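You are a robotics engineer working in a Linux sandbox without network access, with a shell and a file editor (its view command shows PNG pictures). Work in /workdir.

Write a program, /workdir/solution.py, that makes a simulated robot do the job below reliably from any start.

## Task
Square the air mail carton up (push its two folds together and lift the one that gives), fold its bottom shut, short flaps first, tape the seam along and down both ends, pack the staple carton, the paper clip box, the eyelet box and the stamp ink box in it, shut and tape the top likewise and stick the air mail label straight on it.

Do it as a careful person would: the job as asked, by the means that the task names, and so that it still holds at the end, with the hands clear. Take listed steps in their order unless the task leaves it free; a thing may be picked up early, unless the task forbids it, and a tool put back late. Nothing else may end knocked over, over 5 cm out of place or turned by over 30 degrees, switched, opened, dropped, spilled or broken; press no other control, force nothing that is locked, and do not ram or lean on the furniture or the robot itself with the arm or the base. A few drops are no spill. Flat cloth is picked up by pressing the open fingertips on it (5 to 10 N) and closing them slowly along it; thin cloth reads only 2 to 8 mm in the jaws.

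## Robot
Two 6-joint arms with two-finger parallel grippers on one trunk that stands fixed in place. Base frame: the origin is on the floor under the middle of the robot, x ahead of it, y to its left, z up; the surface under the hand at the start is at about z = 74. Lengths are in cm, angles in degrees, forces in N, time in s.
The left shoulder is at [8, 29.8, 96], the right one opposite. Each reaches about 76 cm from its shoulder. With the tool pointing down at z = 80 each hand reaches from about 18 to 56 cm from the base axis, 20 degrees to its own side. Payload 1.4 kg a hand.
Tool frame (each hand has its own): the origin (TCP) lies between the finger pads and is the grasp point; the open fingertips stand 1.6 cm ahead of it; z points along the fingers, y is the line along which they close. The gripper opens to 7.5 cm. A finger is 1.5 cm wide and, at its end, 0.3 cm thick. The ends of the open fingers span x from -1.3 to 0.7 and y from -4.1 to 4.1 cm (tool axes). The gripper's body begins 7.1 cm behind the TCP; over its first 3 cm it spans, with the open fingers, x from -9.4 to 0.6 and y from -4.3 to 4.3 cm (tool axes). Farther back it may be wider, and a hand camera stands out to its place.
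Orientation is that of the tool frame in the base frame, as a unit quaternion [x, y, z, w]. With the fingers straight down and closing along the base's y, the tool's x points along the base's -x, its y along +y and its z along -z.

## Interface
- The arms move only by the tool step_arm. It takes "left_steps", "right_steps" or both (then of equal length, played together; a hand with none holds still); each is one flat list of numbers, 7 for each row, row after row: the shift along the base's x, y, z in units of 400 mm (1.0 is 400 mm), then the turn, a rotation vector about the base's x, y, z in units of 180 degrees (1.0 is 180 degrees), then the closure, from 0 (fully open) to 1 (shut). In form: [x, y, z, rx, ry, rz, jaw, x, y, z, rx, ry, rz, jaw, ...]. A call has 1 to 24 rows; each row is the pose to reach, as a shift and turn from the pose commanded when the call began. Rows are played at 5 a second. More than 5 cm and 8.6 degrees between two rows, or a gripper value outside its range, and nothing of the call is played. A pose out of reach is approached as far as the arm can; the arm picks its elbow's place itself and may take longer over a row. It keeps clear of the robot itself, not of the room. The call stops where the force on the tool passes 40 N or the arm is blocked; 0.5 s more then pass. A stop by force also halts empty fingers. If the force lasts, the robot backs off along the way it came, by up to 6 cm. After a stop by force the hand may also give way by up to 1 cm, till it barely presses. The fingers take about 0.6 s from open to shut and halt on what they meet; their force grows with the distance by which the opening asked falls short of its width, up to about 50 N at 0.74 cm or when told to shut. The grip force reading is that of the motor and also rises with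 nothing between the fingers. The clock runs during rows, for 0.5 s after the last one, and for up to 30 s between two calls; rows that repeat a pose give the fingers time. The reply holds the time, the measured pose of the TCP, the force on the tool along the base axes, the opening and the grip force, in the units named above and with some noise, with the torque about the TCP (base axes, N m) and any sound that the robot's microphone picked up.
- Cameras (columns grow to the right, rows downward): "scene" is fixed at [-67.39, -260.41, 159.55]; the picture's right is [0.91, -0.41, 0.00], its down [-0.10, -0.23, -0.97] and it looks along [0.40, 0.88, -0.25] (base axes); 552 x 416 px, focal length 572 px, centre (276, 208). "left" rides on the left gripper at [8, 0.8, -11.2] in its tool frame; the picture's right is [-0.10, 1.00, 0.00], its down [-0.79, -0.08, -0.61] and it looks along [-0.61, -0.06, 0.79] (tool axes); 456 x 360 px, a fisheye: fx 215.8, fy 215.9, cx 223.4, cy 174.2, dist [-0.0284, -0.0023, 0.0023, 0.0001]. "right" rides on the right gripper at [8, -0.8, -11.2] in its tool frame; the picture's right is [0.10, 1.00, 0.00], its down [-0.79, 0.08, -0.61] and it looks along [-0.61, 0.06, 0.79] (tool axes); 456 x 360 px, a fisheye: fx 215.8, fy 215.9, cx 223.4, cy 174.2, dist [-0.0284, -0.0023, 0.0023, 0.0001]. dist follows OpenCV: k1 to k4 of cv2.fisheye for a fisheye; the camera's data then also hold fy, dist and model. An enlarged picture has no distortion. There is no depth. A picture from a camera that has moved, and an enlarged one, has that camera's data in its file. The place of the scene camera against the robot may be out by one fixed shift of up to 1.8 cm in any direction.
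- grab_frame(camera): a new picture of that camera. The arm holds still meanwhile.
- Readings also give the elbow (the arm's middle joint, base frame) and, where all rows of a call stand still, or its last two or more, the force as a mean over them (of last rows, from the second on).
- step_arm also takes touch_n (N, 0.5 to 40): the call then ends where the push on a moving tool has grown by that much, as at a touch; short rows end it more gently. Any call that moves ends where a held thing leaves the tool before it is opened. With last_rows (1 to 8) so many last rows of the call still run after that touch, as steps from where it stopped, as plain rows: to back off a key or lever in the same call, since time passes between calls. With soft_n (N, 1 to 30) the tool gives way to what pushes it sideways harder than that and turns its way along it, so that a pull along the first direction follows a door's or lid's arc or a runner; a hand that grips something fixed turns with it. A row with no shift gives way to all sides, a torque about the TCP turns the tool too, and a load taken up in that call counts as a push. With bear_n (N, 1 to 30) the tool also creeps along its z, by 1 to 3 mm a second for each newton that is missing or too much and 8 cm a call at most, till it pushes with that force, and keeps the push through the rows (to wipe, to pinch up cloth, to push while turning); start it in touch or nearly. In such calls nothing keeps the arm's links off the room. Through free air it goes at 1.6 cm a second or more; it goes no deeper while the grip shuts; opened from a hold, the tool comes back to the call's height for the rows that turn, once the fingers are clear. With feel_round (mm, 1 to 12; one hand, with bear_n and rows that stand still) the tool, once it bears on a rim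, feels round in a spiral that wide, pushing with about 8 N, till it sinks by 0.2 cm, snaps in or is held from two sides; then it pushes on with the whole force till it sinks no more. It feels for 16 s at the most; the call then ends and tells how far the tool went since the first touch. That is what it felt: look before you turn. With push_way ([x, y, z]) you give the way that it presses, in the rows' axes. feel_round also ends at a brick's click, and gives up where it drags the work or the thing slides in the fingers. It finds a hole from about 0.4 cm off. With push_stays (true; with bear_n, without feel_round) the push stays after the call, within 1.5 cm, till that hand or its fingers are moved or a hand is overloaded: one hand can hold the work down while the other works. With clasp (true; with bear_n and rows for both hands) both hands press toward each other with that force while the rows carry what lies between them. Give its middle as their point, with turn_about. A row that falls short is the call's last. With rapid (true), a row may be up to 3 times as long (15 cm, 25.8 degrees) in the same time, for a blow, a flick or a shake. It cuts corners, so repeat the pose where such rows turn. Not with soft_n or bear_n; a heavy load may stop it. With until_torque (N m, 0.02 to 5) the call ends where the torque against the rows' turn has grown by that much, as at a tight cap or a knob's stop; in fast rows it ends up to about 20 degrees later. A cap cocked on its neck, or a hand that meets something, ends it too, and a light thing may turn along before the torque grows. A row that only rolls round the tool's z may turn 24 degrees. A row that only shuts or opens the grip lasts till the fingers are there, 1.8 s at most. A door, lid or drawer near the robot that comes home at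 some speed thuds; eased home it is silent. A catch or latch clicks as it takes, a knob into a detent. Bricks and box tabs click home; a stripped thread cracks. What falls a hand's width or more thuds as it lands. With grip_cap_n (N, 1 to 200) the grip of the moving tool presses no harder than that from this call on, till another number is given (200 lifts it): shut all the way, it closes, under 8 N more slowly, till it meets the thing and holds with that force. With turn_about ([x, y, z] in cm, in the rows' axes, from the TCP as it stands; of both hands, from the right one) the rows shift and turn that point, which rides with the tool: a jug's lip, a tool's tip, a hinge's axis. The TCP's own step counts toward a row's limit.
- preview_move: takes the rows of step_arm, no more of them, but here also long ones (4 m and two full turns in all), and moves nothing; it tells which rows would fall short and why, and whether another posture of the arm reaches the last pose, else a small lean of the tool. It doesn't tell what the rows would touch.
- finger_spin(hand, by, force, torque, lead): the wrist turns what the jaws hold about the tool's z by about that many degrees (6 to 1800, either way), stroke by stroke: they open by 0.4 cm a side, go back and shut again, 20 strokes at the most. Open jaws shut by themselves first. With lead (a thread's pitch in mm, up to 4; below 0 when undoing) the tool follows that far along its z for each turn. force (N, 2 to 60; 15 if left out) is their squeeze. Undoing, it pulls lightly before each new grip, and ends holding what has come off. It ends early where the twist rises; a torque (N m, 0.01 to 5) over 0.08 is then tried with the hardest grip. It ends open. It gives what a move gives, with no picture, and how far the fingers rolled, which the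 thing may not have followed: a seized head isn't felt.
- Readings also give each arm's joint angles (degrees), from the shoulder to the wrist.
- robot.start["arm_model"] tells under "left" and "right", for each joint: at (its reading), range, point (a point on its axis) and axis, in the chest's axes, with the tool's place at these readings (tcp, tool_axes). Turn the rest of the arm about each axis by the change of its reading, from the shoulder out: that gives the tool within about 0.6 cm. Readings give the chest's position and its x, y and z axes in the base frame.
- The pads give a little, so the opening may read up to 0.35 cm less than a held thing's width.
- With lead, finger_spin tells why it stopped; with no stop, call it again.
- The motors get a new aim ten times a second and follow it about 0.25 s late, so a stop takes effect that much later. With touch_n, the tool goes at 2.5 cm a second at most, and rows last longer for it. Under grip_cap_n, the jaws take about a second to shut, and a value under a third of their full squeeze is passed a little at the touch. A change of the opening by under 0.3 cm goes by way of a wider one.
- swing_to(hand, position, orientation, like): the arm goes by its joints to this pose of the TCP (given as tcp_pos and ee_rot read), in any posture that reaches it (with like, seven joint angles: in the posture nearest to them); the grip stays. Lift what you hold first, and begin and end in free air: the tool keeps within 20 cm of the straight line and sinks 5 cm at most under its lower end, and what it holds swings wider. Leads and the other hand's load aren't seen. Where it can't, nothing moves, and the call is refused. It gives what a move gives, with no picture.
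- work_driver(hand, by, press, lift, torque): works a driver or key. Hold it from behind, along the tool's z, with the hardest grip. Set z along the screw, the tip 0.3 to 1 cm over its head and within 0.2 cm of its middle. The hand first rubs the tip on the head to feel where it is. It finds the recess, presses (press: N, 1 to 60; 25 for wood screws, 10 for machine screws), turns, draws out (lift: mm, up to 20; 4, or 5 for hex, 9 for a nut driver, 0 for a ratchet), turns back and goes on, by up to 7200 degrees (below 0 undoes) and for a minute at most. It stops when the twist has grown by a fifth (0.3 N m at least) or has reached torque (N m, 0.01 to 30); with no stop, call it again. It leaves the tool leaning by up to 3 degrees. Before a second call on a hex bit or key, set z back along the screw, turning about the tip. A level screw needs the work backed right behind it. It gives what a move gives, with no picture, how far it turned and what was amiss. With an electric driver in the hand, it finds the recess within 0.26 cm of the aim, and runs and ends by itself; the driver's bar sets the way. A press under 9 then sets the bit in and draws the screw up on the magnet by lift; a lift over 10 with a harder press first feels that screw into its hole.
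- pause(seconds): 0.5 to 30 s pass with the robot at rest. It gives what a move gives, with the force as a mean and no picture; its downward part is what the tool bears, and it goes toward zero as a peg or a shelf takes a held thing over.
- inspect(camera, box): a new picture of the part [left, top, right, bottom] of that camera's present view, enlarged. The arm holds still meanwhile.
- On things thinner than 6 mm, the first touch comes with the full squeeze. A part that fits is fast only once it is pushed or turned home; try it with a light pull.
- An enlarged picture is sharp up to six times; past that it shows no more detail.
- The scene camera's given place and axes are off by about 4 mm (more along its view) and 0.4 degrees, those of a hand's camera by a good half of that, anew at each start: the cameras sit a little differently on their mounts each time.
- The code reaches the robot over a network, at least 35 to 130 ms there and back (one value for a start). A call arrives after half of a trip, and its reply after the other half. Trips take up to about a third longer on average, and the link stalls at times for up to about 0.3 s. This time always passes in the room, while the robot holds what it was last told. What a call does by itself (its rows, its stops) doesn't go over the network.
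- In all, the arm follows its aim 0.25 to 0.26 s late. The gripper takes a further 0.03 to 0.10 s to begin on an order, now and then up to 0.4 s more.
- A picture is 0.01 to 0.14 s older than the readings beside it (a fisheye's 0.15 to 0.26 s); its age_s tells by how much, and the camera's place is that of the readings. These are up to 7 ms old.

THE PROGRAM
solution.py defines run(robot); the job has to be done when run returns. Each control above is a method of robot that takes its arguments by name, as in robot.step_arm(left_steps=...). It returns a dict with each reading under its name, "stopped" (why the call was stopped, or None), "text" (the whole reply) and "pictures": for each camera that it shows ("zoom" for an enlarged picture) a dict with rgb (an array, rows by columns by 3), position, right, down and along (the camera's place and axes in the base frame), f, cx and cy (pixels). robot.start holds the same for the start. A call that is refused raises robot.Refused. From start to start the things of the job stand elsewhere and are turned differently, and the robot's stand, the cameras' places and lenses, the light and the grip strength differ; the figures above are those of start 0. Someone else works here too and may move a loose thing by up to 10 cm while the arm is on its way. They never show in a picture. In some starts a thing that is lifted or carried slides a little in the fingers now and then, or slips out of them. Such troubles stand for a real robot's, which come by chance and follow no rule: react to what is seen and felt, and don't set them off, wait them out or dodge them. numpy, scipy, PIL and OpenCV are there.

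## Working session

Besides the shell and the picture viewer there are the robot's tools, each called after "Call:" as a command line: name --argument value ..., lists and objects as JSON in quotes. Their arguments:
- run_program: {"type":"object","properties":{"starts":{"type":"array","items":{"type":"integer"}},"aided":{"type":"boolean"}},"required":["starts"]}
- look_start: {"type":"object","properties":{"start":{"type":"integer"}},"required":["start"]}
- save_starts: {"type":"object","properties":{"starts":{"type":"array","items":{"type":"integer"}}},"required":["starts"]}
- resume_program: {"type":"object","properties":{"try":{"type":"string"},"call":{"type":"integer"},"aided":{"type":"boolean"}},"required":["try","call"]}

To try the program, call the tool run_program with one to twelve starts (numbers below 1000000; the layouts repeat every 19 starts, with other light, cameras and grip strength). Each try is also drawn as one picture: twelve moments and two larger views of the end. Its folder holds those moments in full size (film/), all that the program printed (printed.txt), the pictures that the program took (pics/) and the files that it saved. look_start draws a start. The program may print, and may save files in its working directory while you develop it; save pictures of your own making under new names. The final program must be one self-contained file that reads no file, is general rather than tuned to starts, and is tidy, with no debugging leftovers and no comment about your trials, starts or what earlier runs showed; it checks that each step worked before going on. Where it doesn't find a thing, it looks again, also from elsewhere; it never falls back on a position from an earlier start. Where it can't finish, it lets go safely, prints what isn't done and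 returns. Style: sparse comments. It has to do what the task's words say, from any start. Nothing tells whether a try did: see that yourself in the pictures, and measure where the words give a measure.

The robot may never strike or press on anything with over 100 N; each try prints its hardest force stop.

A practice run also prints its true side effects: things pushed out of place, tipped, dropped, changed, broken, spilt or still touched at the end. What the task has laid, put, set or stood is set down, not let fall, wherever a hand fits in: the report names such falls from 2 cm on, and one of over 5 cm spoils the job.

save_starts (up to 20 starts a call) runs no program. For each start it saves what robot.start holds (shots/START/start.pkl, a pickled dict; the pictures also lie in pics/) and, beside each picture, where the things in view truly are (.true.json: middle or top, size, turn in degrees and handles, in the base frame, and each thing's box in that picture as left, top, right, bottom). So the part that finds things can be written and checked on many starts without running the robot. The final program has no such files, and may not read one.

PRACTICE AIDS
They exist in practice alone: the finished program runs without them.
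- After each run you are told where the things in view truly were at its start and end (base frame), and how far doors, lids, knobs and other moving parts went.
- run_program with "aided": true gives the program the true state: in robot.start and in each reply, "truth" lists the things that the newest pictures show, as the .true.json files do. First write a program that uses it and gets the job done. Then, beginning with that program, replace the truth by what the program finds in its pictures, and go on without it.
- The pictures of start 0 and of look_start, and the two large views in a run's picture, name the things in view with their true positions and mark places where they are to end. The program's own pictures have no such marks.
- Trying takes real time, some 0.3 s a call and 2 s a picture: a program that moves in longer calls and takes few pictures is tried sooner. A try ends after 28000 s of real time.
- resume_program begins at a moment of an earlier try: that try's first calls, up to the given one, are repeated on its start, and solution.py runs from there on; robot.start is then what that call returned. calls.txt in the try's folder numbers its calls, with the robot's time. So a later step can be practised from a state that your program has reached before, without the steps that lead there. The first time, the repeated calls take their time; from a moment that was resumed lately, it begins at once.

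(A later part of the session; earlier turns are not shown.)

```bash
cd /workdir; cat src/c_room.py src/d_eyes.py
```

```text
# ---------------------------------------------------------------- keeping clear of things

def beads(a, b, radius, count):
    return np.column_stack([np.linspace(a, b, count), np.full(count, radius)])


def placed(pose, balls):
    return np.column_stack([pose @ balls[:, :3], balls[:, 3]])


@functools.cache
def hand_balls(hand, opening):
    """The gripper as balls (x, y, z, radius) in the tool frame; the first six are its camera."""
    balls = [[(8.5, 0.8 * SIDE[hand], -11.9, 1.9)], beads((0, 0, -11.9), (6, 0.8 * SIDE[hand], -11.9), 0.9, 5),
             beads((-4.4, 0, -10), (-4.4, 0, -17), 3.1, 3)]
    for side in (-1, 0, 1):
        balls.append(beads((-7.8, 2.7 * side, -8.3), (-0.9, 2.7 * side, -8.3), 2.0, 3))
    for side in (-1, 1):
        for z, flare, thick, count in ((1.3, -0.9, 0.3, 2), (0, -1.9, 0.5, 2), (-1.5, -3.1, 0.7, 3), (-3, -4.9, 1.4, 4),
                                       (-4.4, -7.5, 2.1, 4), (-6, -9.3, 3.2, 4)):
            y, r = side * (opening + thick) / 2, max(thick / 2, 0.3)
            balls.append(beads((0.65 - r, y, z), (flare + r, y, z), r, count))
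    return np.vstack(balls)


def arm_balls(hand, pose, opening=0.0):
    """The upper arm (six balls), forearm, wrist and gripper as balls in the base frame."""
    _, (_, shoulder, elbow, knuckle, wrist, _), axes = chain(hand, joints(hand, pose)[0])
    bend = knuckle - rot(axes[2], FORE_BEND) @ unit(knuckle - elbow) * 24.5
    return np.vstack([beads(shoulder, elbow, 4.2, 6), beads(bend, knuckle, 3.8, 8),
                      beads(wrist, wrist + 5 * axes[4], 3.5, 3), placed(pose, hand_balls(hand, round(opening, 1)))])


def apart(a, b):
    return (cdist(a[:, :3], b[:, :3]) - a[:, None, 3] - b[:, 3]).min()


def clear_of(balls, boxes):
    half = np.linalg.norm(boxes[:, :, :3], axis=1)
    out = np.abs((balls[:, :3] - boxes[:, None, :, 3]) @ (boxes[:, :, :3] / half[:, None])) - half[:, None]
    return (np.linalg.norm(np.maximum(out, 0), axis=2) + np.minimum(out.max(axis=2), 0) - balls[:, 3]).min()


def by_joints(hand, poses, count):
    """So many poses, evenly spread along the joints' straight way through the given ones."""
    q = np.array([joints(hand, pose)[0] for pose in poses])
    along = np.cumsum([0, *np.abs(np.diff(q, axis=0) * (1, 1, 1, 0.7, 0.6, 0.4)).max(axis=1) + 1e-6])
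    marks = np.linspace(0, along[-1], count + 1)[1:]
    return [chain(hand, row)[0] for row in np.column_stack([np.interp(marks, along, column) for column in q.T])]


def facing(hand, yaw, pitch, swing=0.0, roll=0.0):
    """Tool axes: pitched down from the yaw, swung toward the other hand, and rolled."""
    return rot(Z, yaw) @ rot(Y, pitch) @ rot(Z, -SIDE[hand] * swing) @ frame(X, -Z) @ rot(Z, SIDE[hand] * roll)


def stance(hand, x, y, z, yaw, pitch, swing=0.0, roll=0.0):
    """A pose given for the left hand, mirrored for the right."""
    return Pose((x, SIDE[hand] * y, z), facing(hand, SIDE[hand] * yaw, pitch, swing, roll))


def leaning(yaw, lean, roll=0.0):
    """Tool axes for a hand whose body leans toward the yaw."""
    return down(yaw + 180, lean) @ rot(Z, roll)


HOME = {h: stance(h, 30, 36, 101, 0, 78) for h in HANDS}
FIXTURES = np.array([box((2, 0, 81.5), (28, 90, 7)), box((-7, 0, 110), (9, 9, 50))])
NOTHING = np.zeros((0, 4))


class Room:
    """What stands about, and how the hands get past it."""

    def __init__(self, arms):
        self.arms, self.things = arms, {}
        self.held = {h: NOTHING for h in HANDS}
        self.fixed = {"table": [box((50, 0, 78), (64, 200, 8))], "walls": [box((56, 0, 95), (2, 200, 60), LEANING)]}

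    def obstacles(self, but=()):
        boxes = {**self.fixed, **{name: thing.boxes() for name, thing in self.things.items()}}
        return np.concatenate([FIXTURES] + [boxes[name] for name in boxes if name not in but])

    def balls(self, hand, pose, opening=None):
        opening = self.arms.opening[hand] if opening is None else opening
        return np.vstack([arm_balls(hand, pose, opening), placed(pose, self.held[hand])])

    def gap(self, hand, pose, obstacles, opening=None):
        balls = self.balls(hand, pose, opening)
        return min(clear_of(balls[6:], obstacles), apart(balls[17:], balls[:6]) - 1)

    def ease(self, hand, path, obstacles, opening=None):
        """The least room that the hand has on this path: to things in cm, to its joints' stops in 8 degrees."""
        poses = [w[0] if isinstance(w, tuple) else w for w in path]
        least = min(margin(hand, pose) for pose in poses) / 8
        return least if least < 0 else min(least, *(self.gap(hand, pose, obstacles, opening) for pose in poses))

    def easiest(self, hand, options, path, but=(), opening=None, enough=2.5):
        """The first option whose path has room enough, or else the one with most, and its room."""
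        obstacles, best = self.obstacles(but), (None, -np.inf)
        for option in options:
            ease = self.ease(hand, path(option), obstacles, opening)
            if ease > best[1] + 0.05:
                best = option, ease
            if ease >= enough:
                break
        return best

    def ways(self, hand, goal, opening, slack):
        """Ways to the goal that keep clear of the room, the simplest first."""
        start, obstacles = self.arms.want[hand], self.obstacles()
        ends = [(pose, self.gap(hand, pose, obstacles, opening) - 0.3, margin(hand, pose)) for pose in (start, goal)]
        least = min(8, ends[0][2] - 1, ends[1][2] - 1) - 3 * slack

        def free(pose):
            wanted = min(3.0, *(gap + 0.25 * pose.gap(end)[0] for end, gap, _ in ends)) - slack
            return margin(hand, pose) > least and self.gap(hand, pose, obstacles, opening) > wanted

        def offs(pose):
            near = [pose.shifted(by) for by in (7 * Z, 13 * Z, -7 * pose.R[:, 2], 8 * SIDE[hand] * Y + 5 * Z)]
            return [[]] + [[off] for off in near if all(free(p) for p in by_joints(hand, [pose, off], 3))]

        pairs = [(a, b) for a in offs(start) for b in offs(goal)]
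        vias = sorted((a + middle + b for a, b in pairs for middle in ([], [HOME[hand]])), key=len)
        dice = np.random.default_rng(0)
        between = (joints(hand, start)[0] + joints(hand, goal)[0]) / 2
        for k in range(len(vias) + 150):
            if k >= len(vias):
                a, b = pairs[dice.integers(len(pairs))]
                q = np.clip(between + dice.normal((0, -15, 0, -10, 0, 0), (25, 15, 20, 25, 25, 30)), *LIMITS.T)
                vias.append(a + [chain(hand, q)[0]] + b)
            if all(free(pose) for pose in vias[k]):
                way = by_joints(hand, [start] + vias[k] + [goal], 20)
                if all(free(way[i]) for i in np.argsort(np.arange(20) * 7 % 20)):
                    yield way

    def travel(self, left=None, right=None, opening=None, **options):
        """Takes the hands to these poses through free air, by another way if they are stopped."""
        goals = {h: goal for h, goal in zip(HANDS, (left, right)) if goal is not None}
        asked = opening if isinstance(opening, dict) else {h: opening for h in goals}
        for skip in range(3):
            moves = next(filter(None, (self.route(goals, asked, skip, slack) for slack in (0, 0.8, 1.6, 2.4))), None)
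            if not moves:
                raise Failed("there is no free way for the hands")
            if not any(self.arms.move(**paths, opening=asked, **options) for paths in moves):
                return
        raise Failed("the hands are held up on their way")

    def route(self, goals, asked, skip, slack):
        """The moves, of both hands at once or of one after the other, that keep the arms apart."""
        arms = self.arms
        wide = {h: max(arms.opening[h], asked.get(h) or 0) for h in HANDS}
        finders = {h: itertools.islice(self.ways(h, goals[h], wide[h], slack), skip, None) if h in goals else iter([[arms.want[h]]])
                   for h in HANDS}
        first = {h: self.balls(h, arms.want[h], wide[h]) for h in HANDS}
        last = {h: self.balls(h, goals.get(h, arms.want[h]), wide[h]) for h in HANDS}
        wanted = min(2.5, apart(*first.values()) - 0.3, apart(*last.values()) - 0.3) - slack / 2
        found = {h: [] for h in HANDS}
        for _ in range(12):
            for h in HANDS:
                found[h] += [(way, [self.balls(h, p, wide[h]) for p in way]) for way in itertools.islice(finders[h], 1)]
            for (way_l, balls_l), (way_r, balls_r) in itertools.product(found["left"], found["right"]):
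                left, right = {"left": way_l}, {"right": way_r}
                for moves, pairs in (
                        ([left | right], zip(balls_l, balls_r)),
                        ([left, right], [(b, first["right"]) for b in balls_l] + [(last["left"], b) for b in balls_r]),
                        ([right, left], [(first["left"], b) for b in balls_r] + [(b, last["right"]) for b in balls_l])):
                    if (len(moves) > 1 or len(goals) > 1) and all(apart(a, b) > wanted for a, b in pairs):
                        return [paths for paths in moves if paths.keys() <= goals.keys()]
        return None


# ---------------------------------------------------------------- fitting things to pictures

EDGES = np.array([np.roll((0, a, b), k) for k in range(3) for a in (-1, 1) for b in (-1, 1)], float)
EDGE_WAYS = np.repeat(np.eye(3), 4, axis=0)
VIEW_DOUBT = vec(0.15, 0.15, 0.15, 0.25, 0.25, 0.25)
GRAIN = 0.12


def shades(rgb):
    """Warmth, greenness and lightness of each pixel, as logarithms."""
    r, g, b = np.moveaxis(np.log(cv2.GaussianBlur(rgb.astype(np.float32), (0, 0), 0.8) + 6), 2, 0)
    return r - b, g - (r + b) / 2, (r + g + b) / 3


def colour_cast(rgb):
    warm, green, light = shades(rgb)
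    cast = (-0.06, 0.02)
    for _ in range(3):
        grey = (np.abs(warm - cast[0]) < 0.17) & (np.abs(green - cast[1]) < 0.08) & (light > 3.3)
        weight = np.exp(light[grey]) ** 2
        cast = [np.average(shade[grey], weights=weight) for shade in (warm, green)]
    return cast


def entry(boxes, eye, rays):
    """How far along each ray each box begins; infinite where it is missed."""
    inverse = np.linalg.inv(boxes[:, :, :3])
    start = np.einsum("bij,bj->bi", inverse, eye - boxes[:, :, 3])
    way = np.einsum("bij,nj->nbi", inverse, rays) + 1e-12
    near, far = (-np.sign(way) - start) / way, (np.sign(way) - start) / way
    near, far = near.max(axis=2), far.min(axis=2)
    return np.where((near < far) & (far > 0), near, np.inf)


class View:
    """A picture, its colour classes, its camera, and the balls that may hide things from it."""

    def __init__(self, picture, cast, balls=NOTHING):
        self.lens, self.balls = picture, balls
        self.pose = Pose(picture["position"], np.column_stack([picture[k] for k in ("right", "down", "along")]))
        self.rgb = picture["rgb"]
        warm, green, light = shades(picture["rgb"])
        warm, green = warm - cast[0], green - cast[1]
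        table = (warm < -0.18) & (warm > -0.6) & (np.abs(green) < 0.1) & (light > 3.3)
        level = np.median(light[table]) if table.sum() > 300 else 4.4
        lit, plain = light > 2.9, np.abs(green) < 0.12
        self.masks = {"table": table & (light > level - 0.6),
                      "card": lit & (warm > 0.2) & (green < 0.06 + 0.2 * warm),
                      "orange": lit & (warm > 0.8) & (green > -0.08) & (green < 0.22 * warm),
                      "yellow": (warm > 0.55) & (green > 0.25 * warm) & (light > level - 0.7),
                      "green": lit & (green > 0.16) & (warm < 0.15), "purple": lit & (green < -0.16) & (warm < 0.05),
                      "red": lit & (green < -0.16) & (warm > 0.35), "blue": lit & (warm < -0.62),
                      "white": (light > level + 0.2) & (np.abs(warm) < 0.35),
                      "dark": light < level + 0.2, "black": plain & (light < level - 0.45) & (np.abs(warm) < 0.16) | ~lit}
        self.masks = {name: mask * np.uint8(255) for name, mask in self.masks.items()}
        self.masks["paper"] = cv2.morphologyEx(self.masks["white"], cv2.MORPH_CLOSE, np.ones((7, 7), np.uint8))

    def pixels(self, points):
        x, y, z = np.moveaxis((points - self.pose.p) @ self.pose.R, -1, 0)
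        lens = self.lens
        if lens.get("model") == "fisheye":
            r = np.hypot(x, y) + 1e-9
            angle = np.minimum(np.arctan2(r, z), 1.5)
            scale = angle * np.polyval([*lens["dist"][::-1], 1], angle ** 2) / r
        else:
            scale = 1 / np.maximum(z, 1e-3)
        return np.stack([lens["cx"] + lens["f"] * x * scale, lens["cy"] + lens["f"] * y * scale], -1)

    def rays(self, pixels):
        lens = self.lens
        xy = (np.array(pixels, float) - (lens["cx"], lens["cy"])) / lens["f"]
        r = np.linalg.norm(xy, axis=-1, keepdims=True) + 1e-9
        angle = np.arctan(r)
        if lens.get("model") == "fisheye":
            for _ in range(4):
                angle = r / np.polyval([*lens["dist"][::-1], 1], angle ** 2)
        return np.concatenate([xy / r * np.sin(angle), np.cos(angle)], -1) @ self.pose.R.T

    def read(self, image, pixels):
        pixels = pixels.astype(np.float32)
        values = cv2.remap(image, pixels[..., 0], pixels[..., 1], cv2.INTER_LINEAR, borderMode=cv2.BORDER_REPLICATE)
        return values / 255

    def shows(self, points):
        """Which points lie in the picture with no part of the robot before them."""
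        pixels, rays = self.pixels(points), points - self.pose.p
        depth = np.linalg.norm(rays, axis=1)
        inside = np.all((pixels > 2) & (pixels < np.array(self.rgb.shape[1::-1]) - 3), axis=1)
        if self.lens.get("model") == "fisheye":
            inside &= np.linalg.norm(pixels - (self.lens["cx"], self.lens["cy"]), axis=1) < 218
        offsets = self.balls[:, :3] - self.pose.p
        along = (rays / depth[:, None]) @ offsets.T
        hit = ((offsets ** 2).sum(axis=1) - along ** 2 < self.balls[:, 3] ** 2) & (along > 0) & (along < depth[:, None] + 1)
        return inside & ~hit.any(axis=1)

    def outline(self, colours, boxes, spacing=5):
        """Points on the thing's visible outline: box number, place in that box, point, and a pixel's step outward."""
        eye = self.pose.p
        seen_from = np.einsum("bij,bj->bi", np.linalg.inv(boxes[:, :, :3]), eye - boxes[:, :, 3])
        which, edge = np.nonzero((seen_from[:, None] * EDGES > 1).sum(axis=2) == 1)
        ways = np.einsum("nij,nj->ni", boxes[which, :, :3], EDGE_WAYS[edge])
        rays = np.einsum("nij,nj->ni", boxes[which, :, :3], EDGES[edge]) + boxes[which, :, 3] - eye
        span = 2 * self.lens["f"] * np.linalg.norm(np.cross(ways, rays), axis=1) / (rays ** 2).sum(axis=1)
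        count = np.minimum(np.round(span / spacing + 0.1), 40).astype(int)
        t = np.concatenate([(2 * np.arange(n) + 1) / max(n, 1) - 1 for n in count] + [[]])
        which, edge, ways = (np.repeat(a, count, axis=0) for a in (which, edge, ways))
        local = EDGES[edge] + t[:, None] * EDGE_WAYS[edge]
        arms = np.einsum("nij,nj->ni", boxes[which, :, :3], local)
        points = arms + boxes[which, :, 3]
        out = np.cross(ways, points - eye)
        grain = np.maximum(np.linalg.norm(points - eye, axis=1) / self.lens["f"], GRAIN)
        out *= (np.sign((out * arms).sum(axis=1)) * grain / np.linalg.norm(out, axis=1))[:, None]
        hits = entry(boxes, eye, points + 0.7 * out - eye)
        alike = colours[which][:, None] == colours
        keep = ~(np.isfinite(hits) & (alike | (hits < 0.985))).any(axis=1) & self.shows(points)
        return which[keep], local[keep], points[keep], out[keep]

    def edges(self, colours, points, out, reach):
        """How many pixels outward each point's colour ends: very many if nowhere, not a number if it is hidden."""
        steps = np.arange(-reach - 4, reach + 5)
        pixels = self.pixels(points[:, None] + steps[:, None] * out[:, None])
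        inside = np.zeros(pixels.shape[:2])
        for colour in set(colours):
            inside[colours == colour] = self.read(self.masks[colour], pixels[colours == colour])
        sums = np.cumsum(inside, axis=1)
        drop = (2 * sums[:, 3:-5] - sums[:, :-8] - sums[:, 6:-2]) / 3
        best = np.argmax(drop * (1 - 0.35 * np.abs(steps[4:-4]) / reach), axis=1)
        rows = np.arange(len(points))
        rgb = self.read(self.rgb, pixels)[rows[:, None], best[:, None] + np.arange(8)]
        near, far = rgb[:, :2].mean(axis=1), rgb[:, 6:].mean(axis=1)
        share = np.einsum("nki,ni->nk", rgb[:, 1:7] - far[:, None], near - far) / (((near - far) ** 2).sum(axis=1)[:, None] + 1e-5)
        found = steps[4:-4][best] - 3.5 + np.clip(share, -0.2, 1.2).sum(axis=1)
        dark = self.read(self.masks["black"], pixels)[rows[:, None], best[:, None] + np.arange(5, 8)].mean(axis=1)
        hidden = (dark > 0.5) & (colours != "white") | ~self.shows(points + (found + 2)[:, None] * out)
        return np.where(drop[rows, best] < 0.55, 1e3, np.where(hidden, np.nan, found))

    def moved(self, by):
        view = copy.copy(self)
        view.pose = Pose(self.pose.p + by[:3], turn(by[3:]) @ self.pose.R)
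        return view


class Fit:
    """Moves things, each within its spreads, and cameras, within their doubt, till outlines and pictures agree."""

    def __init__(self, things, spreads, views, reaches=(20, 14, 9, 6, 4, 3), doubt=None, twists=0):
        doubt = np.diag(np.tile(VIEW_DOUBT, len(views)) ** 2) if doubt is None else doubt
        spreads = [np.pad(np.array(s, float), (0, 6 + len(t.shape) - len(s))) for s, t in zip(spreads, things)]
        starts = np.cumsum([0] + [len(s) for s in spreads] + [6] * len(views))
        parts = [slice(a, b) for a, b in zip(starts, starts[1:])]
        prior = block_diag(np.diag(np.maximum(np.concatenate(spreads), 1e-4) ** -2), np.linalg.inv(doubt))
        x = np.zeros(starts[-1])
        x[starts[len(things)]:] = twists
        for reach in reaches:
            rows, misses, owners = [np.zeros((0, len(x)))], [[]], [[]]
            for i, first in enumerate(things):
                thing = first.stepped(x[parts[i]])
                boxes = thing.boxes()
                bends = {k: thing.stepped(np.eye(len(spreads[i]))[k]).boxes() - boxes
                         for k in np.flatnonzero(spreads[i]) if k > 5}
                for part, view in zip(parts[len(things):], views):
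                    view = view.moved(x[part])
                    which, local, points, out = view.outline(thing.colours, boxes)
                    if len(which) < 4:
                        continue
                    miss = view.edges(thing.colours[which], points, out, reach)
                    normal, row = out / (out ** 2).sum(axis=1)[:, None], np.zeros((len(which), len(x)))
                    row[:, part] = -np.hstack([normal, np.radians(np.cross(points - view.pose.p, normal))])
                    row[:, starts[i]:starts[i] + 6] = np.hstack([normal, np.radians(np.cross(points - thing.pose.p, normal))])
                    for k, bend in bends.items():
                        row[:, starts[i] + k] = np.einsum("ni,nij,nj->n", normal, bend[which], np.c_[local, np.ones(len(local))])
                    seen = np.isfinite(miss)
                    rows.append(row[seen])
                    misses.append(miss[seen])
                    owners.append(np.full(seen.sum(), i))
            rows, misses, owners = np.vstack(rows), np.concatenate(misses), np.concatenate(owners)
            step = np.zeros(len(x))
            for slack in (1.2, 0.6, 0.35, 0.25):
                weights = 0.5 / (1 + ((misses - rows @ step) / max(slack * reach, 1.0)) ** 2) ** 2
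                information = rows.T @ (rows * weights[:, None]) + prior
                step = np.linalg.solve(information, rows.T @ (weights * misses) - prior @ x)
            x = x + step
        close = np.abs(misses - rows @ step) < 1.5
        self.things = [thing.stepped(x[part]) for thing, part in zip(things, parts)]
        self.twists = x[starts[len(things)]:]
        self.errors = [np.sqrt(np.diag(np.linalg.inv(information)))[part] for part in parts[:len(things)]]
        self.counts = [close[owners == i].sum() for i in range(len(things))]
        self.shares = [count / ((owners == i).sum() + 2) for i, count in enumerate(self.counts)]
        self.thing, self.error, self.count, self.share = self.things[0], self.errors[0], self.counts[0], self.shares[0]
        self.sure = all(n >= 14 and share >= t.sure for t, n, share in zip(things, self.counts, self.shares))


def probed(views, spots, R, probes):
    """For each spot, how well all probes (points, colours) of a thing that stands there meet their colours."""
    score = np.zeros(len(spots))
    for view in views:
        shares = []
        for points, colours in probes:
            pixels = view.pixels(spots[:, None] + np.array(points, float) @ R.T)
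            inside = np.all((pixels > 0) & (pixels < np.array(view.rgb.shape[1::-1]) - 1), axis=2)
            shares.append(np.mean(inside * np.max([view.read(view.masks[c], pixels) for c in colours], axis=0), axis=1))
        score += np.prod(shares, axis=0)
    return score


def find(thing, spread, views, radius, yaws, step=1.5, tries=3, doubt=None):
    """The best fit of the thing within the radius of its pose, turned by one of the yaws."""
    marks = np.arange(-(radius // step), radius // step + 1) * step
    spots = thing.pose.p + [(x, y, 0) for x in marks for y in marks if np.hypot(x, y) <= radius]
    spots = spots[(spots[:, 0] > 10) & (spots[:, 0] < 95)]
    turns = [rot(Z, yaw) @ thing.pose.R for yaw in yaws]
    probes = thing.probes or [(np.concatenate([b[:, 3] + 0.7 * EDGES[::3] @ b[:, :3].T for b in thing.build(thing.shape)]),
                               thing.colours[:1])]
    if len(spots) > 400:
        spots = spots[np.argsort(-np.max([probed(views, spots, R, probes) for R in turns[::3]], axis=0))[:200]]
    scores = np.array([probed(views, spots, R, probes) for R in turns])
    fits = []
    for _ in range(tries):
        k, i = np.unravel_index(np.argmax(scores), scores.shape)
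        fits.append(Fit([thing.at(Pose(spots[i], turns[k]))], [spread], views, doubt=doubt))
        scores[np.ix_(np.abs(wrap(np.array(yaws) - yaws[k])) < 25, np.linalg.norm(spots - spots[i], axis=1) < 4)] = -1e9
        if fits[-1].share > 0.85:
            break
    return max(fits, key=lambda fit: fit.count * fit.share)


def locate(thing, spread, views, radius, yaws):
    """The thing's fit where it should be, or else the best one round about."""
    fit = Fit([thing], [spread], views)
    return fit if fit.sure or not radius else find(thing, spread, views, radius, yaws)


class Eyes:
    """Takes pictures and sets their cameras where they truly are."""

    def __init__(self, arms):
        self.arms, pictures = arms, arms.robot.start["pictures"]
        self.casts = {camera: colour_cast(picture["rgb"]) for camera, picture in pictures.items()}
        self.mounts = {h: arms.read(h).inv() @ View(pictures[h], self.casts[h]).pose for h in HANDS}

    def view(self, hand, held=NOTHING):
        for _ in range(4):
            view = View(self.arms.robot.grab_frame(camera=hand)["pictures"][hand], self.casts[hand])
            view.hand, view.tool = hand, view.pose @ self.mounts[hand].inv()
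            if view.tool.near(self.arms.read(hand), 0.3, 0.3):
                break
            self.arms.wait(0.7)
        other = arm_balls(OTHER[hand], self.arms.pose(OTHER[hand]), self.arms.width(OTHER[hand]))
        view.others = np.vstack([other, held]) + (0, 0, 0, 1)
        view.fingers = hand_balls(hand, round(self.arms.width(hand), 1))[6:] + (0, 0, 0, 0.6)
        return self.righted(view)

    def righted(self, view):
        flaws, view = self.arms.flaws[view.hand], copy.copy(view)
        tool = flaws.true(view.tool)
        view.pose = tool @ self.mounts[view.hand] @ flaws.seat
        view.balls = np.vstack([placed(tool, view.fingers), view.others])
        return view

    def calibrate(self, things, spreads, views, reaches):
        """Fits the things together with both arms' flaws."""
        arms = self.arms
        known = np.concatenate([arms.flaws[h].values for h in HANDS])
        arms.flaws = {h: Flaws(h) for h in HANDS}
        views = [self.righted(view) for view in views]
        levers = np.vstack([np.kron([view.hand == h for h in HANDS], arms.flaws[view.hand].levers(view.tool, view.pose))
                            for view in views])
        variances = np.tile(Flaws.SPREAD, 2) ** 2
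        doubt = levers * variances @ levers.T + 0.4 * np.diag(np.tile(VIEW_DOUBT, len(views)) ** 2)
        fit = Fit(things, spreads, views, reaches, doubt, levers @ known)
        values = variances * (levers.T @ np.linalg.solve(doubt, fit.twists))
        arms.flaws = {h: Flaws(h, part) for h, part in zip(HANDS, np.split(values, 2))}
        arms.want = {h: arms.pose(h) for h in HANDS}
        return fit
```

```bash
cd /workdir; cat src/e_bench.py src/f_carry.py
```

```text
# ---------------------------------------------------------------- keeping track of the things

SURVEY = ((28, 36, 102, 0, 80), (38, 34, 107, 0, 60), (31, 20, 104, -52, 68), (37, 33, 90, -1, 50, 48, 12),
          (41, 16, 89, -3, 86, -7, 105), (40, 14, 90, 16, 35, 12, 81), (36, 18, 87, -23, 101, 19, -103),
          (34, 15, 98, -5, 26, 41, -96))
LOOKOUTS = ((29, 32, 101, -27, 72), (28, 36, 102, 0, 80), (38, 34, 107, 0, 60), (27, 22, 105, -45, 62))
LYING = np.column_stack([Y, Z, X])
ON_TABLE = (3, 3, 0, 0, 0, 10)
GUN_HEIGHT, LABEL_HEIGHT = TABLE + 2.9, TABLE + 7.5


def mottle(views, points):
    """How much the colour changes along a row of points."""
    total = 0.0
    for view in views:
        red, _, blue = view.read(view.rgb, view.pixels(points)[None])[0].T
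        total += np.abs(np.diff((red - blue)[view.shows(points)])).sum()
    return total


class Bench:
    """The arms, the eyes and what is known of the table."""

    def __init__(self, robot):
        self.arms = Arms(robot)
        self.room, self.eyes = Room(self.arms), Eyes(self.arms)
        self.things, self.carried = self.room.things, {}
        self.near = self.left_end = self.right_end = self.spot = self.flat_spot = self.gun_home = self.gun_park = None

    def views(self, hands=HANDS, hiding=HANDS):
        held = np.vstack([NOTHING] + [placed(self.arms.pose(h), self.room.held[h]) for h in hiding])
        return [self.eyes.view(h, held) for h in hands]

    def look_from(self, place, hands=HANDS):
        hands = [h for h in hands if not len(self.room.held[h])]
        self.room.travel(**{h: stance(h, *place) for h in hands}, opening=0, hold=1)
        return self.views(hands)

    def survey(self):
        """Finds the things and, from how they look out of many postures, the arms' flaws."""
        wanted = {"gun": (GUN.at(Pose((50, -20, GUN_HEIGHT))), range(-180, 180, 12)),
                  "label": (LABEL.at(Pose((55, -25, LABEL_HEIGHT))), range(-80, 81, 10)),
                  "poster": (POSTER.at(Pose((60, 0, TABLE))), range(-30, 31, 10)),
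                  **{name: (small_box(name).at(Pose((45, 20, TABLE))), range(0, 180, 20)) for name in BOXES}}
        for places in (SURVEY, LOOKOUTS[::-1] + SURVEY[3:], SURVEY):
            views = [view for place in places for view in self.look_from(place)]
            carton = find(FLAT_CARTON.at(Pose((42, 14, TABLE + 7.38), LYING)), ON_TABLE, views[:6], 40, range(-90, 90, 10),
                          step=2.5, doubt=np.diag(np.tile((0.6, 0.6, 0.6, 2, 2, 2), 6) ** 2)).thing
            carton = self.eyes.calibrate([carton], [ON_TABLE], views, (40, 30, 20, 14, 9, 6)).thing
            views = [self.eyes.righted(view) for view in views]
            bottom, top = (mottle(views, carton.pose @ lattice(np.linspace(-23, 9, 80), (-6.2,), (z,))) for z in (-4.3, 4.3))
            if top > bottom:
                carton = carton.at(carton.pose.turned(Z, 180, carton.pose @ (-7, 0, 0)))
            found = {"carton": carton}
            for name, (thing, yaws) in wanted.items():
                found[name] = find(thing, ON_TABLE, views[:8], 55, yaws).thing
            fit = self.eyes.calibrate(list(found.values()), [ON_TABLE] * len(found), views, (12, 9, 6, 4, 3))
            if fit.sure:
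                self.things.update(zip(found, fit.things))
                return self.map_table([self.eyes.righted(view) for view in views[:8]])
        raise Failed("not all things were found")

    def map_table(self, views):
        xs, ys = np.arange(8.0, 50), np.arange(-85.0, 86)
        rows = [lattice((x,), ys, (TABLE,)) for x in xs]
        seen = np.array([np.max([v.shows(row) * v.read(v.masks["table"], v.pixels(row)[None])[0] for v in views], axis=0)
                         for row in rows])
        first = np.argmax(seen[:, np.abs(ys) < 55].mean(axis=1) > 0.45)
        ends = ys[seen[first + 3:first + 15].mean(axis=0) > 0.5]
        self.near, self.right_end, self.left_end = xs[first], ends[0], ends[-1]
        self.room.fixed = {"table": [box((self.near + 37, 0, TABLE - 2), (76, 180, 4))],
                           "walls": [box((self.near + 76, 0, 100), (2, 180, 80)), box((50, self.left_end + 1, 100), (120, 2, 80))],
                           "feeder": FEEDER.at(self.things["label"].pose).boxes(),
                           "stand": POSTER_STAND.at(self.things["poster"].pose).boxes()}
        foot = self.things["poster"].pose @ lattice((0,), np.linspace(-21, 21, 43), (0,))
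        far = foot[np.abs(foot[:, 1]) < 13, 0].min(initial=99)
        self.spot = vec(min(max(42, self.near + 13), far - 14.5), 2, TABLE)

    def see(self, name, views, spread=ON_TABLE, radius=13, yaws=range(-45, 46, 15)):
        """Whether the views show the thing where it should be or round about; notes its place."""
        fit = locate(self.things[name], spread, views, radius, yaws)
        if fit.sure:
            self.things[name] = fit.thing
        return fit.sure

    def seek(self, name, spread=ON_TABLE, others=()):
        """Looks for the thing, as it should be or in one of these other states, from one lookout after the other."""
        views, states = [], [self.things[name], *others]
        for place in LOOKOUTS:
            views += self.look_from(place)
            for reach in [(13, range(-45, 46, 15)), (40, range(-180, 180, 15))][:1 + (place != LOOKOUTS[0])]:
                fit = max((locate(state, spread, views, *reach) for state in states), key=lambda fit: fit.share)
                if fit.sure:
                    self.things[name] = fit.thing
                    return views
        raise Failed(f"the {name} is not to be seen")

    def hover(self, name, plan, opening, spread=ON_TABLE):
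        """Takes the hands to the poses that plan() gives for the thing; says whether it is still where it was."""
        before, goals = self.things[name], plan()
        self.room.travel(**goals, opening=opening, hold=1)
        views = self.views(HANDS if name == "carton" else goals)
        if not (self.see(name, views, spread) and before.pose.near(self.things[name].pose, 1.5, 5)):
            self.seek(name, spread)
        if not before.pose.near(self.things[name].pose, 2.5, 8):
            return False
        goals = plan()
        if not all(goal.near(self.arms.want[h], 2.5, 10) for h, goal in goals.items()):
            self.room.travel(**goals, opening=opening)
        return True

    def follow(self, name, plan, opening, spread=ON_TABLE):
        """Hovers over the thing, wherever it has been moved to."""
        if not any(self.hover(name, plan, opening, spread) for _ in range(4)):
            raise Failed(f"the {name} does not stay where it is seen")

    def both(self, path, **options):
        return self.arms.move(**{h: path(h) for h in HANDS}, **options)


# ---------------------------------------------------------------- carrying the tape gun and the boxes

GUN_BALLS = np.vstack([beads((-28, 3.15, 0), (-17, 3.15, 0), 1.5, 5), beads((-4, 2, 0), (-0.5, 0.3, 0), 2.4, 2),
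                       [(*(ROLL + 3.1 * flat(a)), 2.6) for a in range(0, 360, 45)]])
GUN_MIDDLE, GUN_WEIGHT, HANDLE = vec(-12, 4.5, 0), 4.5, 2.2
FORWARD = [Pose((-22.6, 3.15, -0.7), down(0, lean)) for lean in (0, -8, -16, 10)]
BACKWARD = Pose((-19.4, 3.15, -0.7), down(180))

# In the carton: the box's place along and across the seam and its tilt; the hand's lean and its place along the box.
SLOTS = {"staple carton": (2.3, -3.0, -13, -4, 2.0), "paper clip box": (-6.0, 1.9, 9, 29, -0.2),
         "eyelet box": (-5.7, -3.7, -17, 30, 0.3), "stamp ink box": (2.5, 2.0, 2.5, 0, 2.8)}


def way_up(pose, balls, rise):
    """From the table up into the air, out from under the robot's beam first where that is needed."""
    out = max(0, 17.5 - (placed(pose, balls) @ (1, 0, 0, -1)).min()) * X
    return [pose.shifted(by) for by in ([0.3 * Z, out + 0.3 * Z] if out[0] else []) + [out + rise * Z]]


def holds(bench, hand, width):
    return abs(bench.arms.width(hand) - width) < 1


def take_up(bench, hand, name, grip, balls, weight, rise, width, **squeeze):
    """Grips the thing under the hand and lifts it; says whether it has come along."""
    arms, at = bench.arms, bench.things[name].pose @ grip
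    wide, balls = arms.opening[hand], placed(grip.inv(), balls)
    if not (arms.go(hand, at.shifted(2.5 * Z), speed=14) or arms.go(hand, at, speed=4, hold=1)):
        arms.grip(hand, 0, **squeeze)
        if holds(bench, hand, width):
            bench.room.held[hand], arms.load[hand] = balls, (weight[0] * Z, grip.inv() @ weight[1])
            arms.wait(0.5)
            stopped = arms.go(hand, way_up(at, balls, rise), speed=9)
            if holds(bench, hand, width):
                if not stopped:
                    bench.carried[name] = bench.things.pop(name)
                    return True
                arms.go(hand, at, speed=8)
    let_go(bench, hand, wide)
    arms.go(hand, at.shifted(rise * Z))
    return False


def let_go(bench, hand, opening):
    arms = bench.arms
    bench.room.held[hand], arms.load[hand], arms.point[hand] = NOTHING, (np.zeros(3), TIP), TIP
    arms.go(hand, arms.want[hand])
    arms.grip(hand, opening, grip_cap_n=200)


def set_down(bench, hand, name, pose, grip, rise, width, opening):
    """Carries the held thing to the pose and leaves it there; says whether it stayed in the hand so long."""
    arms, end = bench.arms, pose @ grip
    *low, high = way_up(end, bench.room.held[hand], rise)
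    bench.room.travel(**{hand: high}, speed=15, spin=30)
    kept = holds(bench, hand, width)
    if kept:
        arms.go(hand, (low[-1] if low else end).shifted(2 * Z), speed=12)
        arms.go(hand, low[::-1] + [end], speed=4, hold=1)
    let_go(bench, hand, opening)
    if kept:
        arms.shift(hand, rise * Z)
    bench.things[name] = bench.carried.pop(name).at(pose)
    return kept


def gun_grip(bench, grips, poses):
    """The easiest of the grips for the gun at all these poses."""
    return bench.room.easiest("right", grips, lambda grip: [(pose @ grip).shifted(z * Z) for pose in poses for z in (0, 10)],
                              but=("gun", "carton", "table"), opening=5.5, enough=2.2)


def take_gun(bench, grips, goals=()):
    """Picks the gun up; returns the grip, or None if it has been moved or has not come along."""
    def grip():
        return gun_grip(bench, grips, [bench.things["gun"].pose, *goals])[0]

    if bench.hover("gun", lambda: {"right": (bench.things["gun"].pose @ grip()).shifted(10 * Z)}, 5.5):
        chosen, bench.gun_home = grip(), bench.gun_home or bench.things["gun"].pose
        if take_up(bench, "right", "gun", chosen, GUN_BALLS, (GUN_WEIGHT, GUN_MIDDLE), 11, HANDLE):
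            return chosen
    return None


def lay_gun(bench, goal, grip):
    """Sets the held gun down and says whether it is then seen to lie at the goal."""
    if not (set_down(bench, "right", "gun", goal, grip, 11, HANDLE, 5.5) and bench.see("gun", bench.views(["right"]))):
        bench.seek("gun")
    return goal.near(bench.things["gun"].pose, 2.5, 10)


def move_gun(bench, goal):
    for _ in range(6):
        if (grip := take_gun(bench, FORWARD, [goal])) and lay_gun(bench, goal, grip):
            return
    raise Failed("the tape gun could not be moved")


def draw_gun(bench):
    """Picks the gun up the way round that taping needs."""
    for _ in range(5):
        pose = bench.things["gun"].pose
        if not pose.near(bench.gun_park, 3, 12) and gun_grip(bench, [BACKWARD], [pose])[1] < 1:
            move_gun(bench, bench.gun_park)
        if grip := take_gun(bench, [BACKWARD]):
            return grip
    raise Failed("the tape gun could not be picked up")


def parking_place(bench):
    """A place aside for the gun, turned so far that it can be gripped from either end."""
    best, lane = (None, -np.inf), work_room(bench, "right")
    obstacles = bench.room.obstacles(("gun", "carton", "table"))
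    places = lattice(np.arange(bench.near + 6, 50, 2), np.arange(-30, bench.right_end + 8, -2), range(25, 75, 6))
    costs = 0.02 * np.linalg.norm(places[:, :2] - (36, -38), axis=1)
    for (x, y, yaw), cost in zip(places[np.argsort(costs)], np.sort(costs)):
        pose = Pose((x, y, GUN_HEIGHT), rot(Z, yaw)) @ Pose(-ROLL)
        balls = placed(pose, GUN_BALLS)
        score = min(clear_of(balls, obstacles), apart(balls, lane) + 0.5, margin("right", pose @ BACKWARD) / 8, 2.5)
        if "carton" in bench.things:
            score = min(score, clear_of(balls, bench.things["carton"].boxes()))
        if score - cost > best[1]:
            score = min(score, gun_grip(bench, [BACKWARD], [pose])[1], gun_grip(bench, FORWARD[:1], [pose])[1])
            best = max(best, (pose, score - cost), key=lambda pair: pair[1])
    return best[0]


def box_opening(thing):
    return min(OPEN, thing.shape[1] + 2.8)


def box_grips(thing, lean, along, skew=0, tilt=0):
    """A grip across the box from either end."""
    height = max(thing.shape[2] - 1.7, 0.8) + 0.06 * abs(tilt)
    return [Pose(R=rot(Z, end)) @ tip(vec(along, 0, height), down(skew, lean) @ rot(X, tilt)) for end in (0, 180)]


def easiest_grip(bench, name, thing, grips):
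    return bench.room.easiest("left", grips, lambda grip: [(thing.pose @ grip).shifted(z * Z) for z in (0.3, 7)],
                              but=(name, "table", "carton"), opening=box_opening(thing), enough=1.8)


def packing_grip(bench, name, thing):
    return easiest_grip(bench, name, thing, box_grips(thing, *SLOTS[name][3:]))


def any_grip(bench, name, thing):
    """The most upright grip that has room, and that room."""
    slants = itertools.product((0, 15, -15, 30, 40, 48), (0, 15, -15), (0, 8, -8))
    return easiest_grip(bench, name, thing, [
        grip for lean, skew, tilt in sorted(slants, key=lambda slant: np.abs(slant) @ (1, 1.5, 4))
        for grip in box_grips(thing, lean, (1.9 - thing.shape[0] / 2) * (lean > 30), skew, tilt)])


def take_box(bench, name, choose):
    """Picks the box up with the grip that is chosen for it; returns that grip, or None if the box has not come along."""
    def grip():
        return choose(bench, name, bench.things[name])

    if not bench.hover(name, lambda: {"left": (bench.things[name].pose @ grip()[0]).shifted(7 * Z)}, box_opening(bench.things[name])):
        return None
    (chosen, ease), (length, width, height) = grip(), bench.things[name].shape
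    balls = beads((-length / 3, 0, height / 2), (length / 3, 0, height / 2), width / 2, 3)
    if ease > 0.3 and take_up(bench, "left", name, chosen, balls, (1.0, height / 2 * Z), 7, width, grip_cap_n=25):
        return chosen
    seek_box(bench, name)
    return None


def draw_near(bench, name):
    """Hooks the open fingertips behind a box that is too far off to be gripped, and pulls."""
    arms, shoulder = bench.arms, vec(6, 30, TABLE)

    def stroke():
        thing = bench.things[name]
        pull = unit(shoulder + 30 * X - thing.pose.p)
        behind = np.min(thing.shape[:2] / 2 / (np.abs(pull @ thing.pose.R)[:2] + 1e-6)) + 0.6
        top = thing.pose.p + (thing.shape[2] - 0.6) * Z - behind * pull
        points = [top + 6 * Z, top, top + 10 * pull]
        leans = [facing("left", heading(top - shoulder), pitch, 0, roll) for roll in (0, 70, -70) for pitch in (60, 50, 42)]
        R = bench.room.easiest("left", leans, lambda R: [tip(p, R) for p in points], but=(name,), opening=2.5, enough=2)[0]
        return [tip(p, R) for p in points], pull

    if not bench.hover(name, lambda: {"left": stroke()[0][0]}, 2.5):
        return
    (_, top, end), pull = stroke()
    arms.go("left", [top, (top, -2 * Z)], speed=6, hold=1) or arms.go("left", (end, 2 * pull - 2 * Z), speed=6)
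    arms.go("left", [arms.want["left"].shifted(-0.7 * pull), arms.want["left"].shifted(7 * Z - pull)])
    bench.things[name] = bench.things[name].at(bench.things[name].pose.shifted(9 * pull))
    if not bench.see(name, bench.views(["left"])):
        seek_box(bench, name)


def readiness(bench, name, thing):
    """Over 1 where the box is out of the carton's way and can be gripped as it is to be packed."""
    return min(thing.pose.p[1] - 27, clear_of(work_room(bench, "left"), thing.boxes()), packing_grip(bench, name, thing)[1])


def free_spot(bench, name, grip):
    thing, best = bench.carried[name], (None, -np.inf)
    others = [bench.things[other].pose.p for other in BOXES if other in bench.things] + [vec(0, 0, 0)]
    spots = lattice(np.arange(max(bench.near + 5, 27), 56, 2), np.arange(31, bench.left_end - 6, 2), (TABLE,))
    costs = 0.3 * np.maximum(11 - cdist(spots, others).min(axis=1), 0) + 0.01 * np.linalg.norm(spots - (46, 34, TABLE), axis=1)
    for spot, cost in zip(spots[np.argsort(costs)], np.sort(costs)):
        if 1.8 - cost > best[1]:
            there = thing.at(Pose(spot, rot(Z, heading(spot - (6, 30, 0)) - heading(grip.R[:, 1]) + 90)))
            score = min(readiness(bench, name, there), easiest_grip(bench, name, there, [grip])[1], 1.8)
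            best = max(best, (there.pose, score - cost), key=lambda pair: pair[1])
    return best[0]


def put_aside(bench, name, grip):
    thing = bench.carried[name]
    if not (set_down(bench, "left", name, free_spot(bench, name, grip), grip, 7, thing.shape[1], box_opening(thing))
            and bench.see(name, bench.views(["left"]))):
        seek_box(bench, name)


def stage_box(bench, name, ready):
    """Moves the box till it lies so that ready() gives over 1 for it."""
    for _ in range(8):
        thing = bench.things[name]
        if ready(thing) > 1:
            return
        if any_grip(bench, name, thing)[1] < 1:
            draw_near(bench, name)
        elif grip := take_box(bench, name, any_grip):
            put_aside(bench, name, grip)
    raise Failed(f"the {name} could not be brought within reach")


def seek_box(bench, name):
    """Looks for a box that may have fallen on any of its sides."""
    thing, views = bench.things[name], []
    length, width, height = BOXES[name][1]
    for k, place in enumerate(LOOKOUTS * 2):
        views += bench.look_from(place, HANDS[:1 + k // len(LOOKOUTS)])
        fits = [find(thing.at(shape=shape), ON_TABLE, views[-4:], 55, range(0, 180, 20))
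                for shape in ((length, width, height), (length, height, width), (width, height, length))]
        fit = max(fits, key=lambda fit: fit.count * fit.share * (1.1 if fit is fits[0] else 1))
        if fit.sure:
            bench.things[name] = fit.thing
            return
    raise Failed(f"the {name} is not to be seen")


def make_room(bench):
    feeder = np.concatenate([bench.room.fixed["feeder"], bench.things["label"].boxes()])
    for y in np.arange(-2, 4.1, 0.5):
        bench.flat_spot = vec(bench.spot[0], y, TABLE)
        if clear_of(arm_balls("right", beside_fold("right", Pose(bench.flat_spot), FOLD_GAP, 0)), feeder) > 1:
            break
    bench.room.travel(**HOME)
    bench.gun_park = parking_place(bench)
    move_gun(bench, bench.gun_park)
    bench.room.travel(right=HOME["right"])
    for name in sorted(BOXES, key=lambda name: bench.things[name].pose.p[0]):
        stage_box(bench, name, lambda thing: readiness(bench, name, thing))
```

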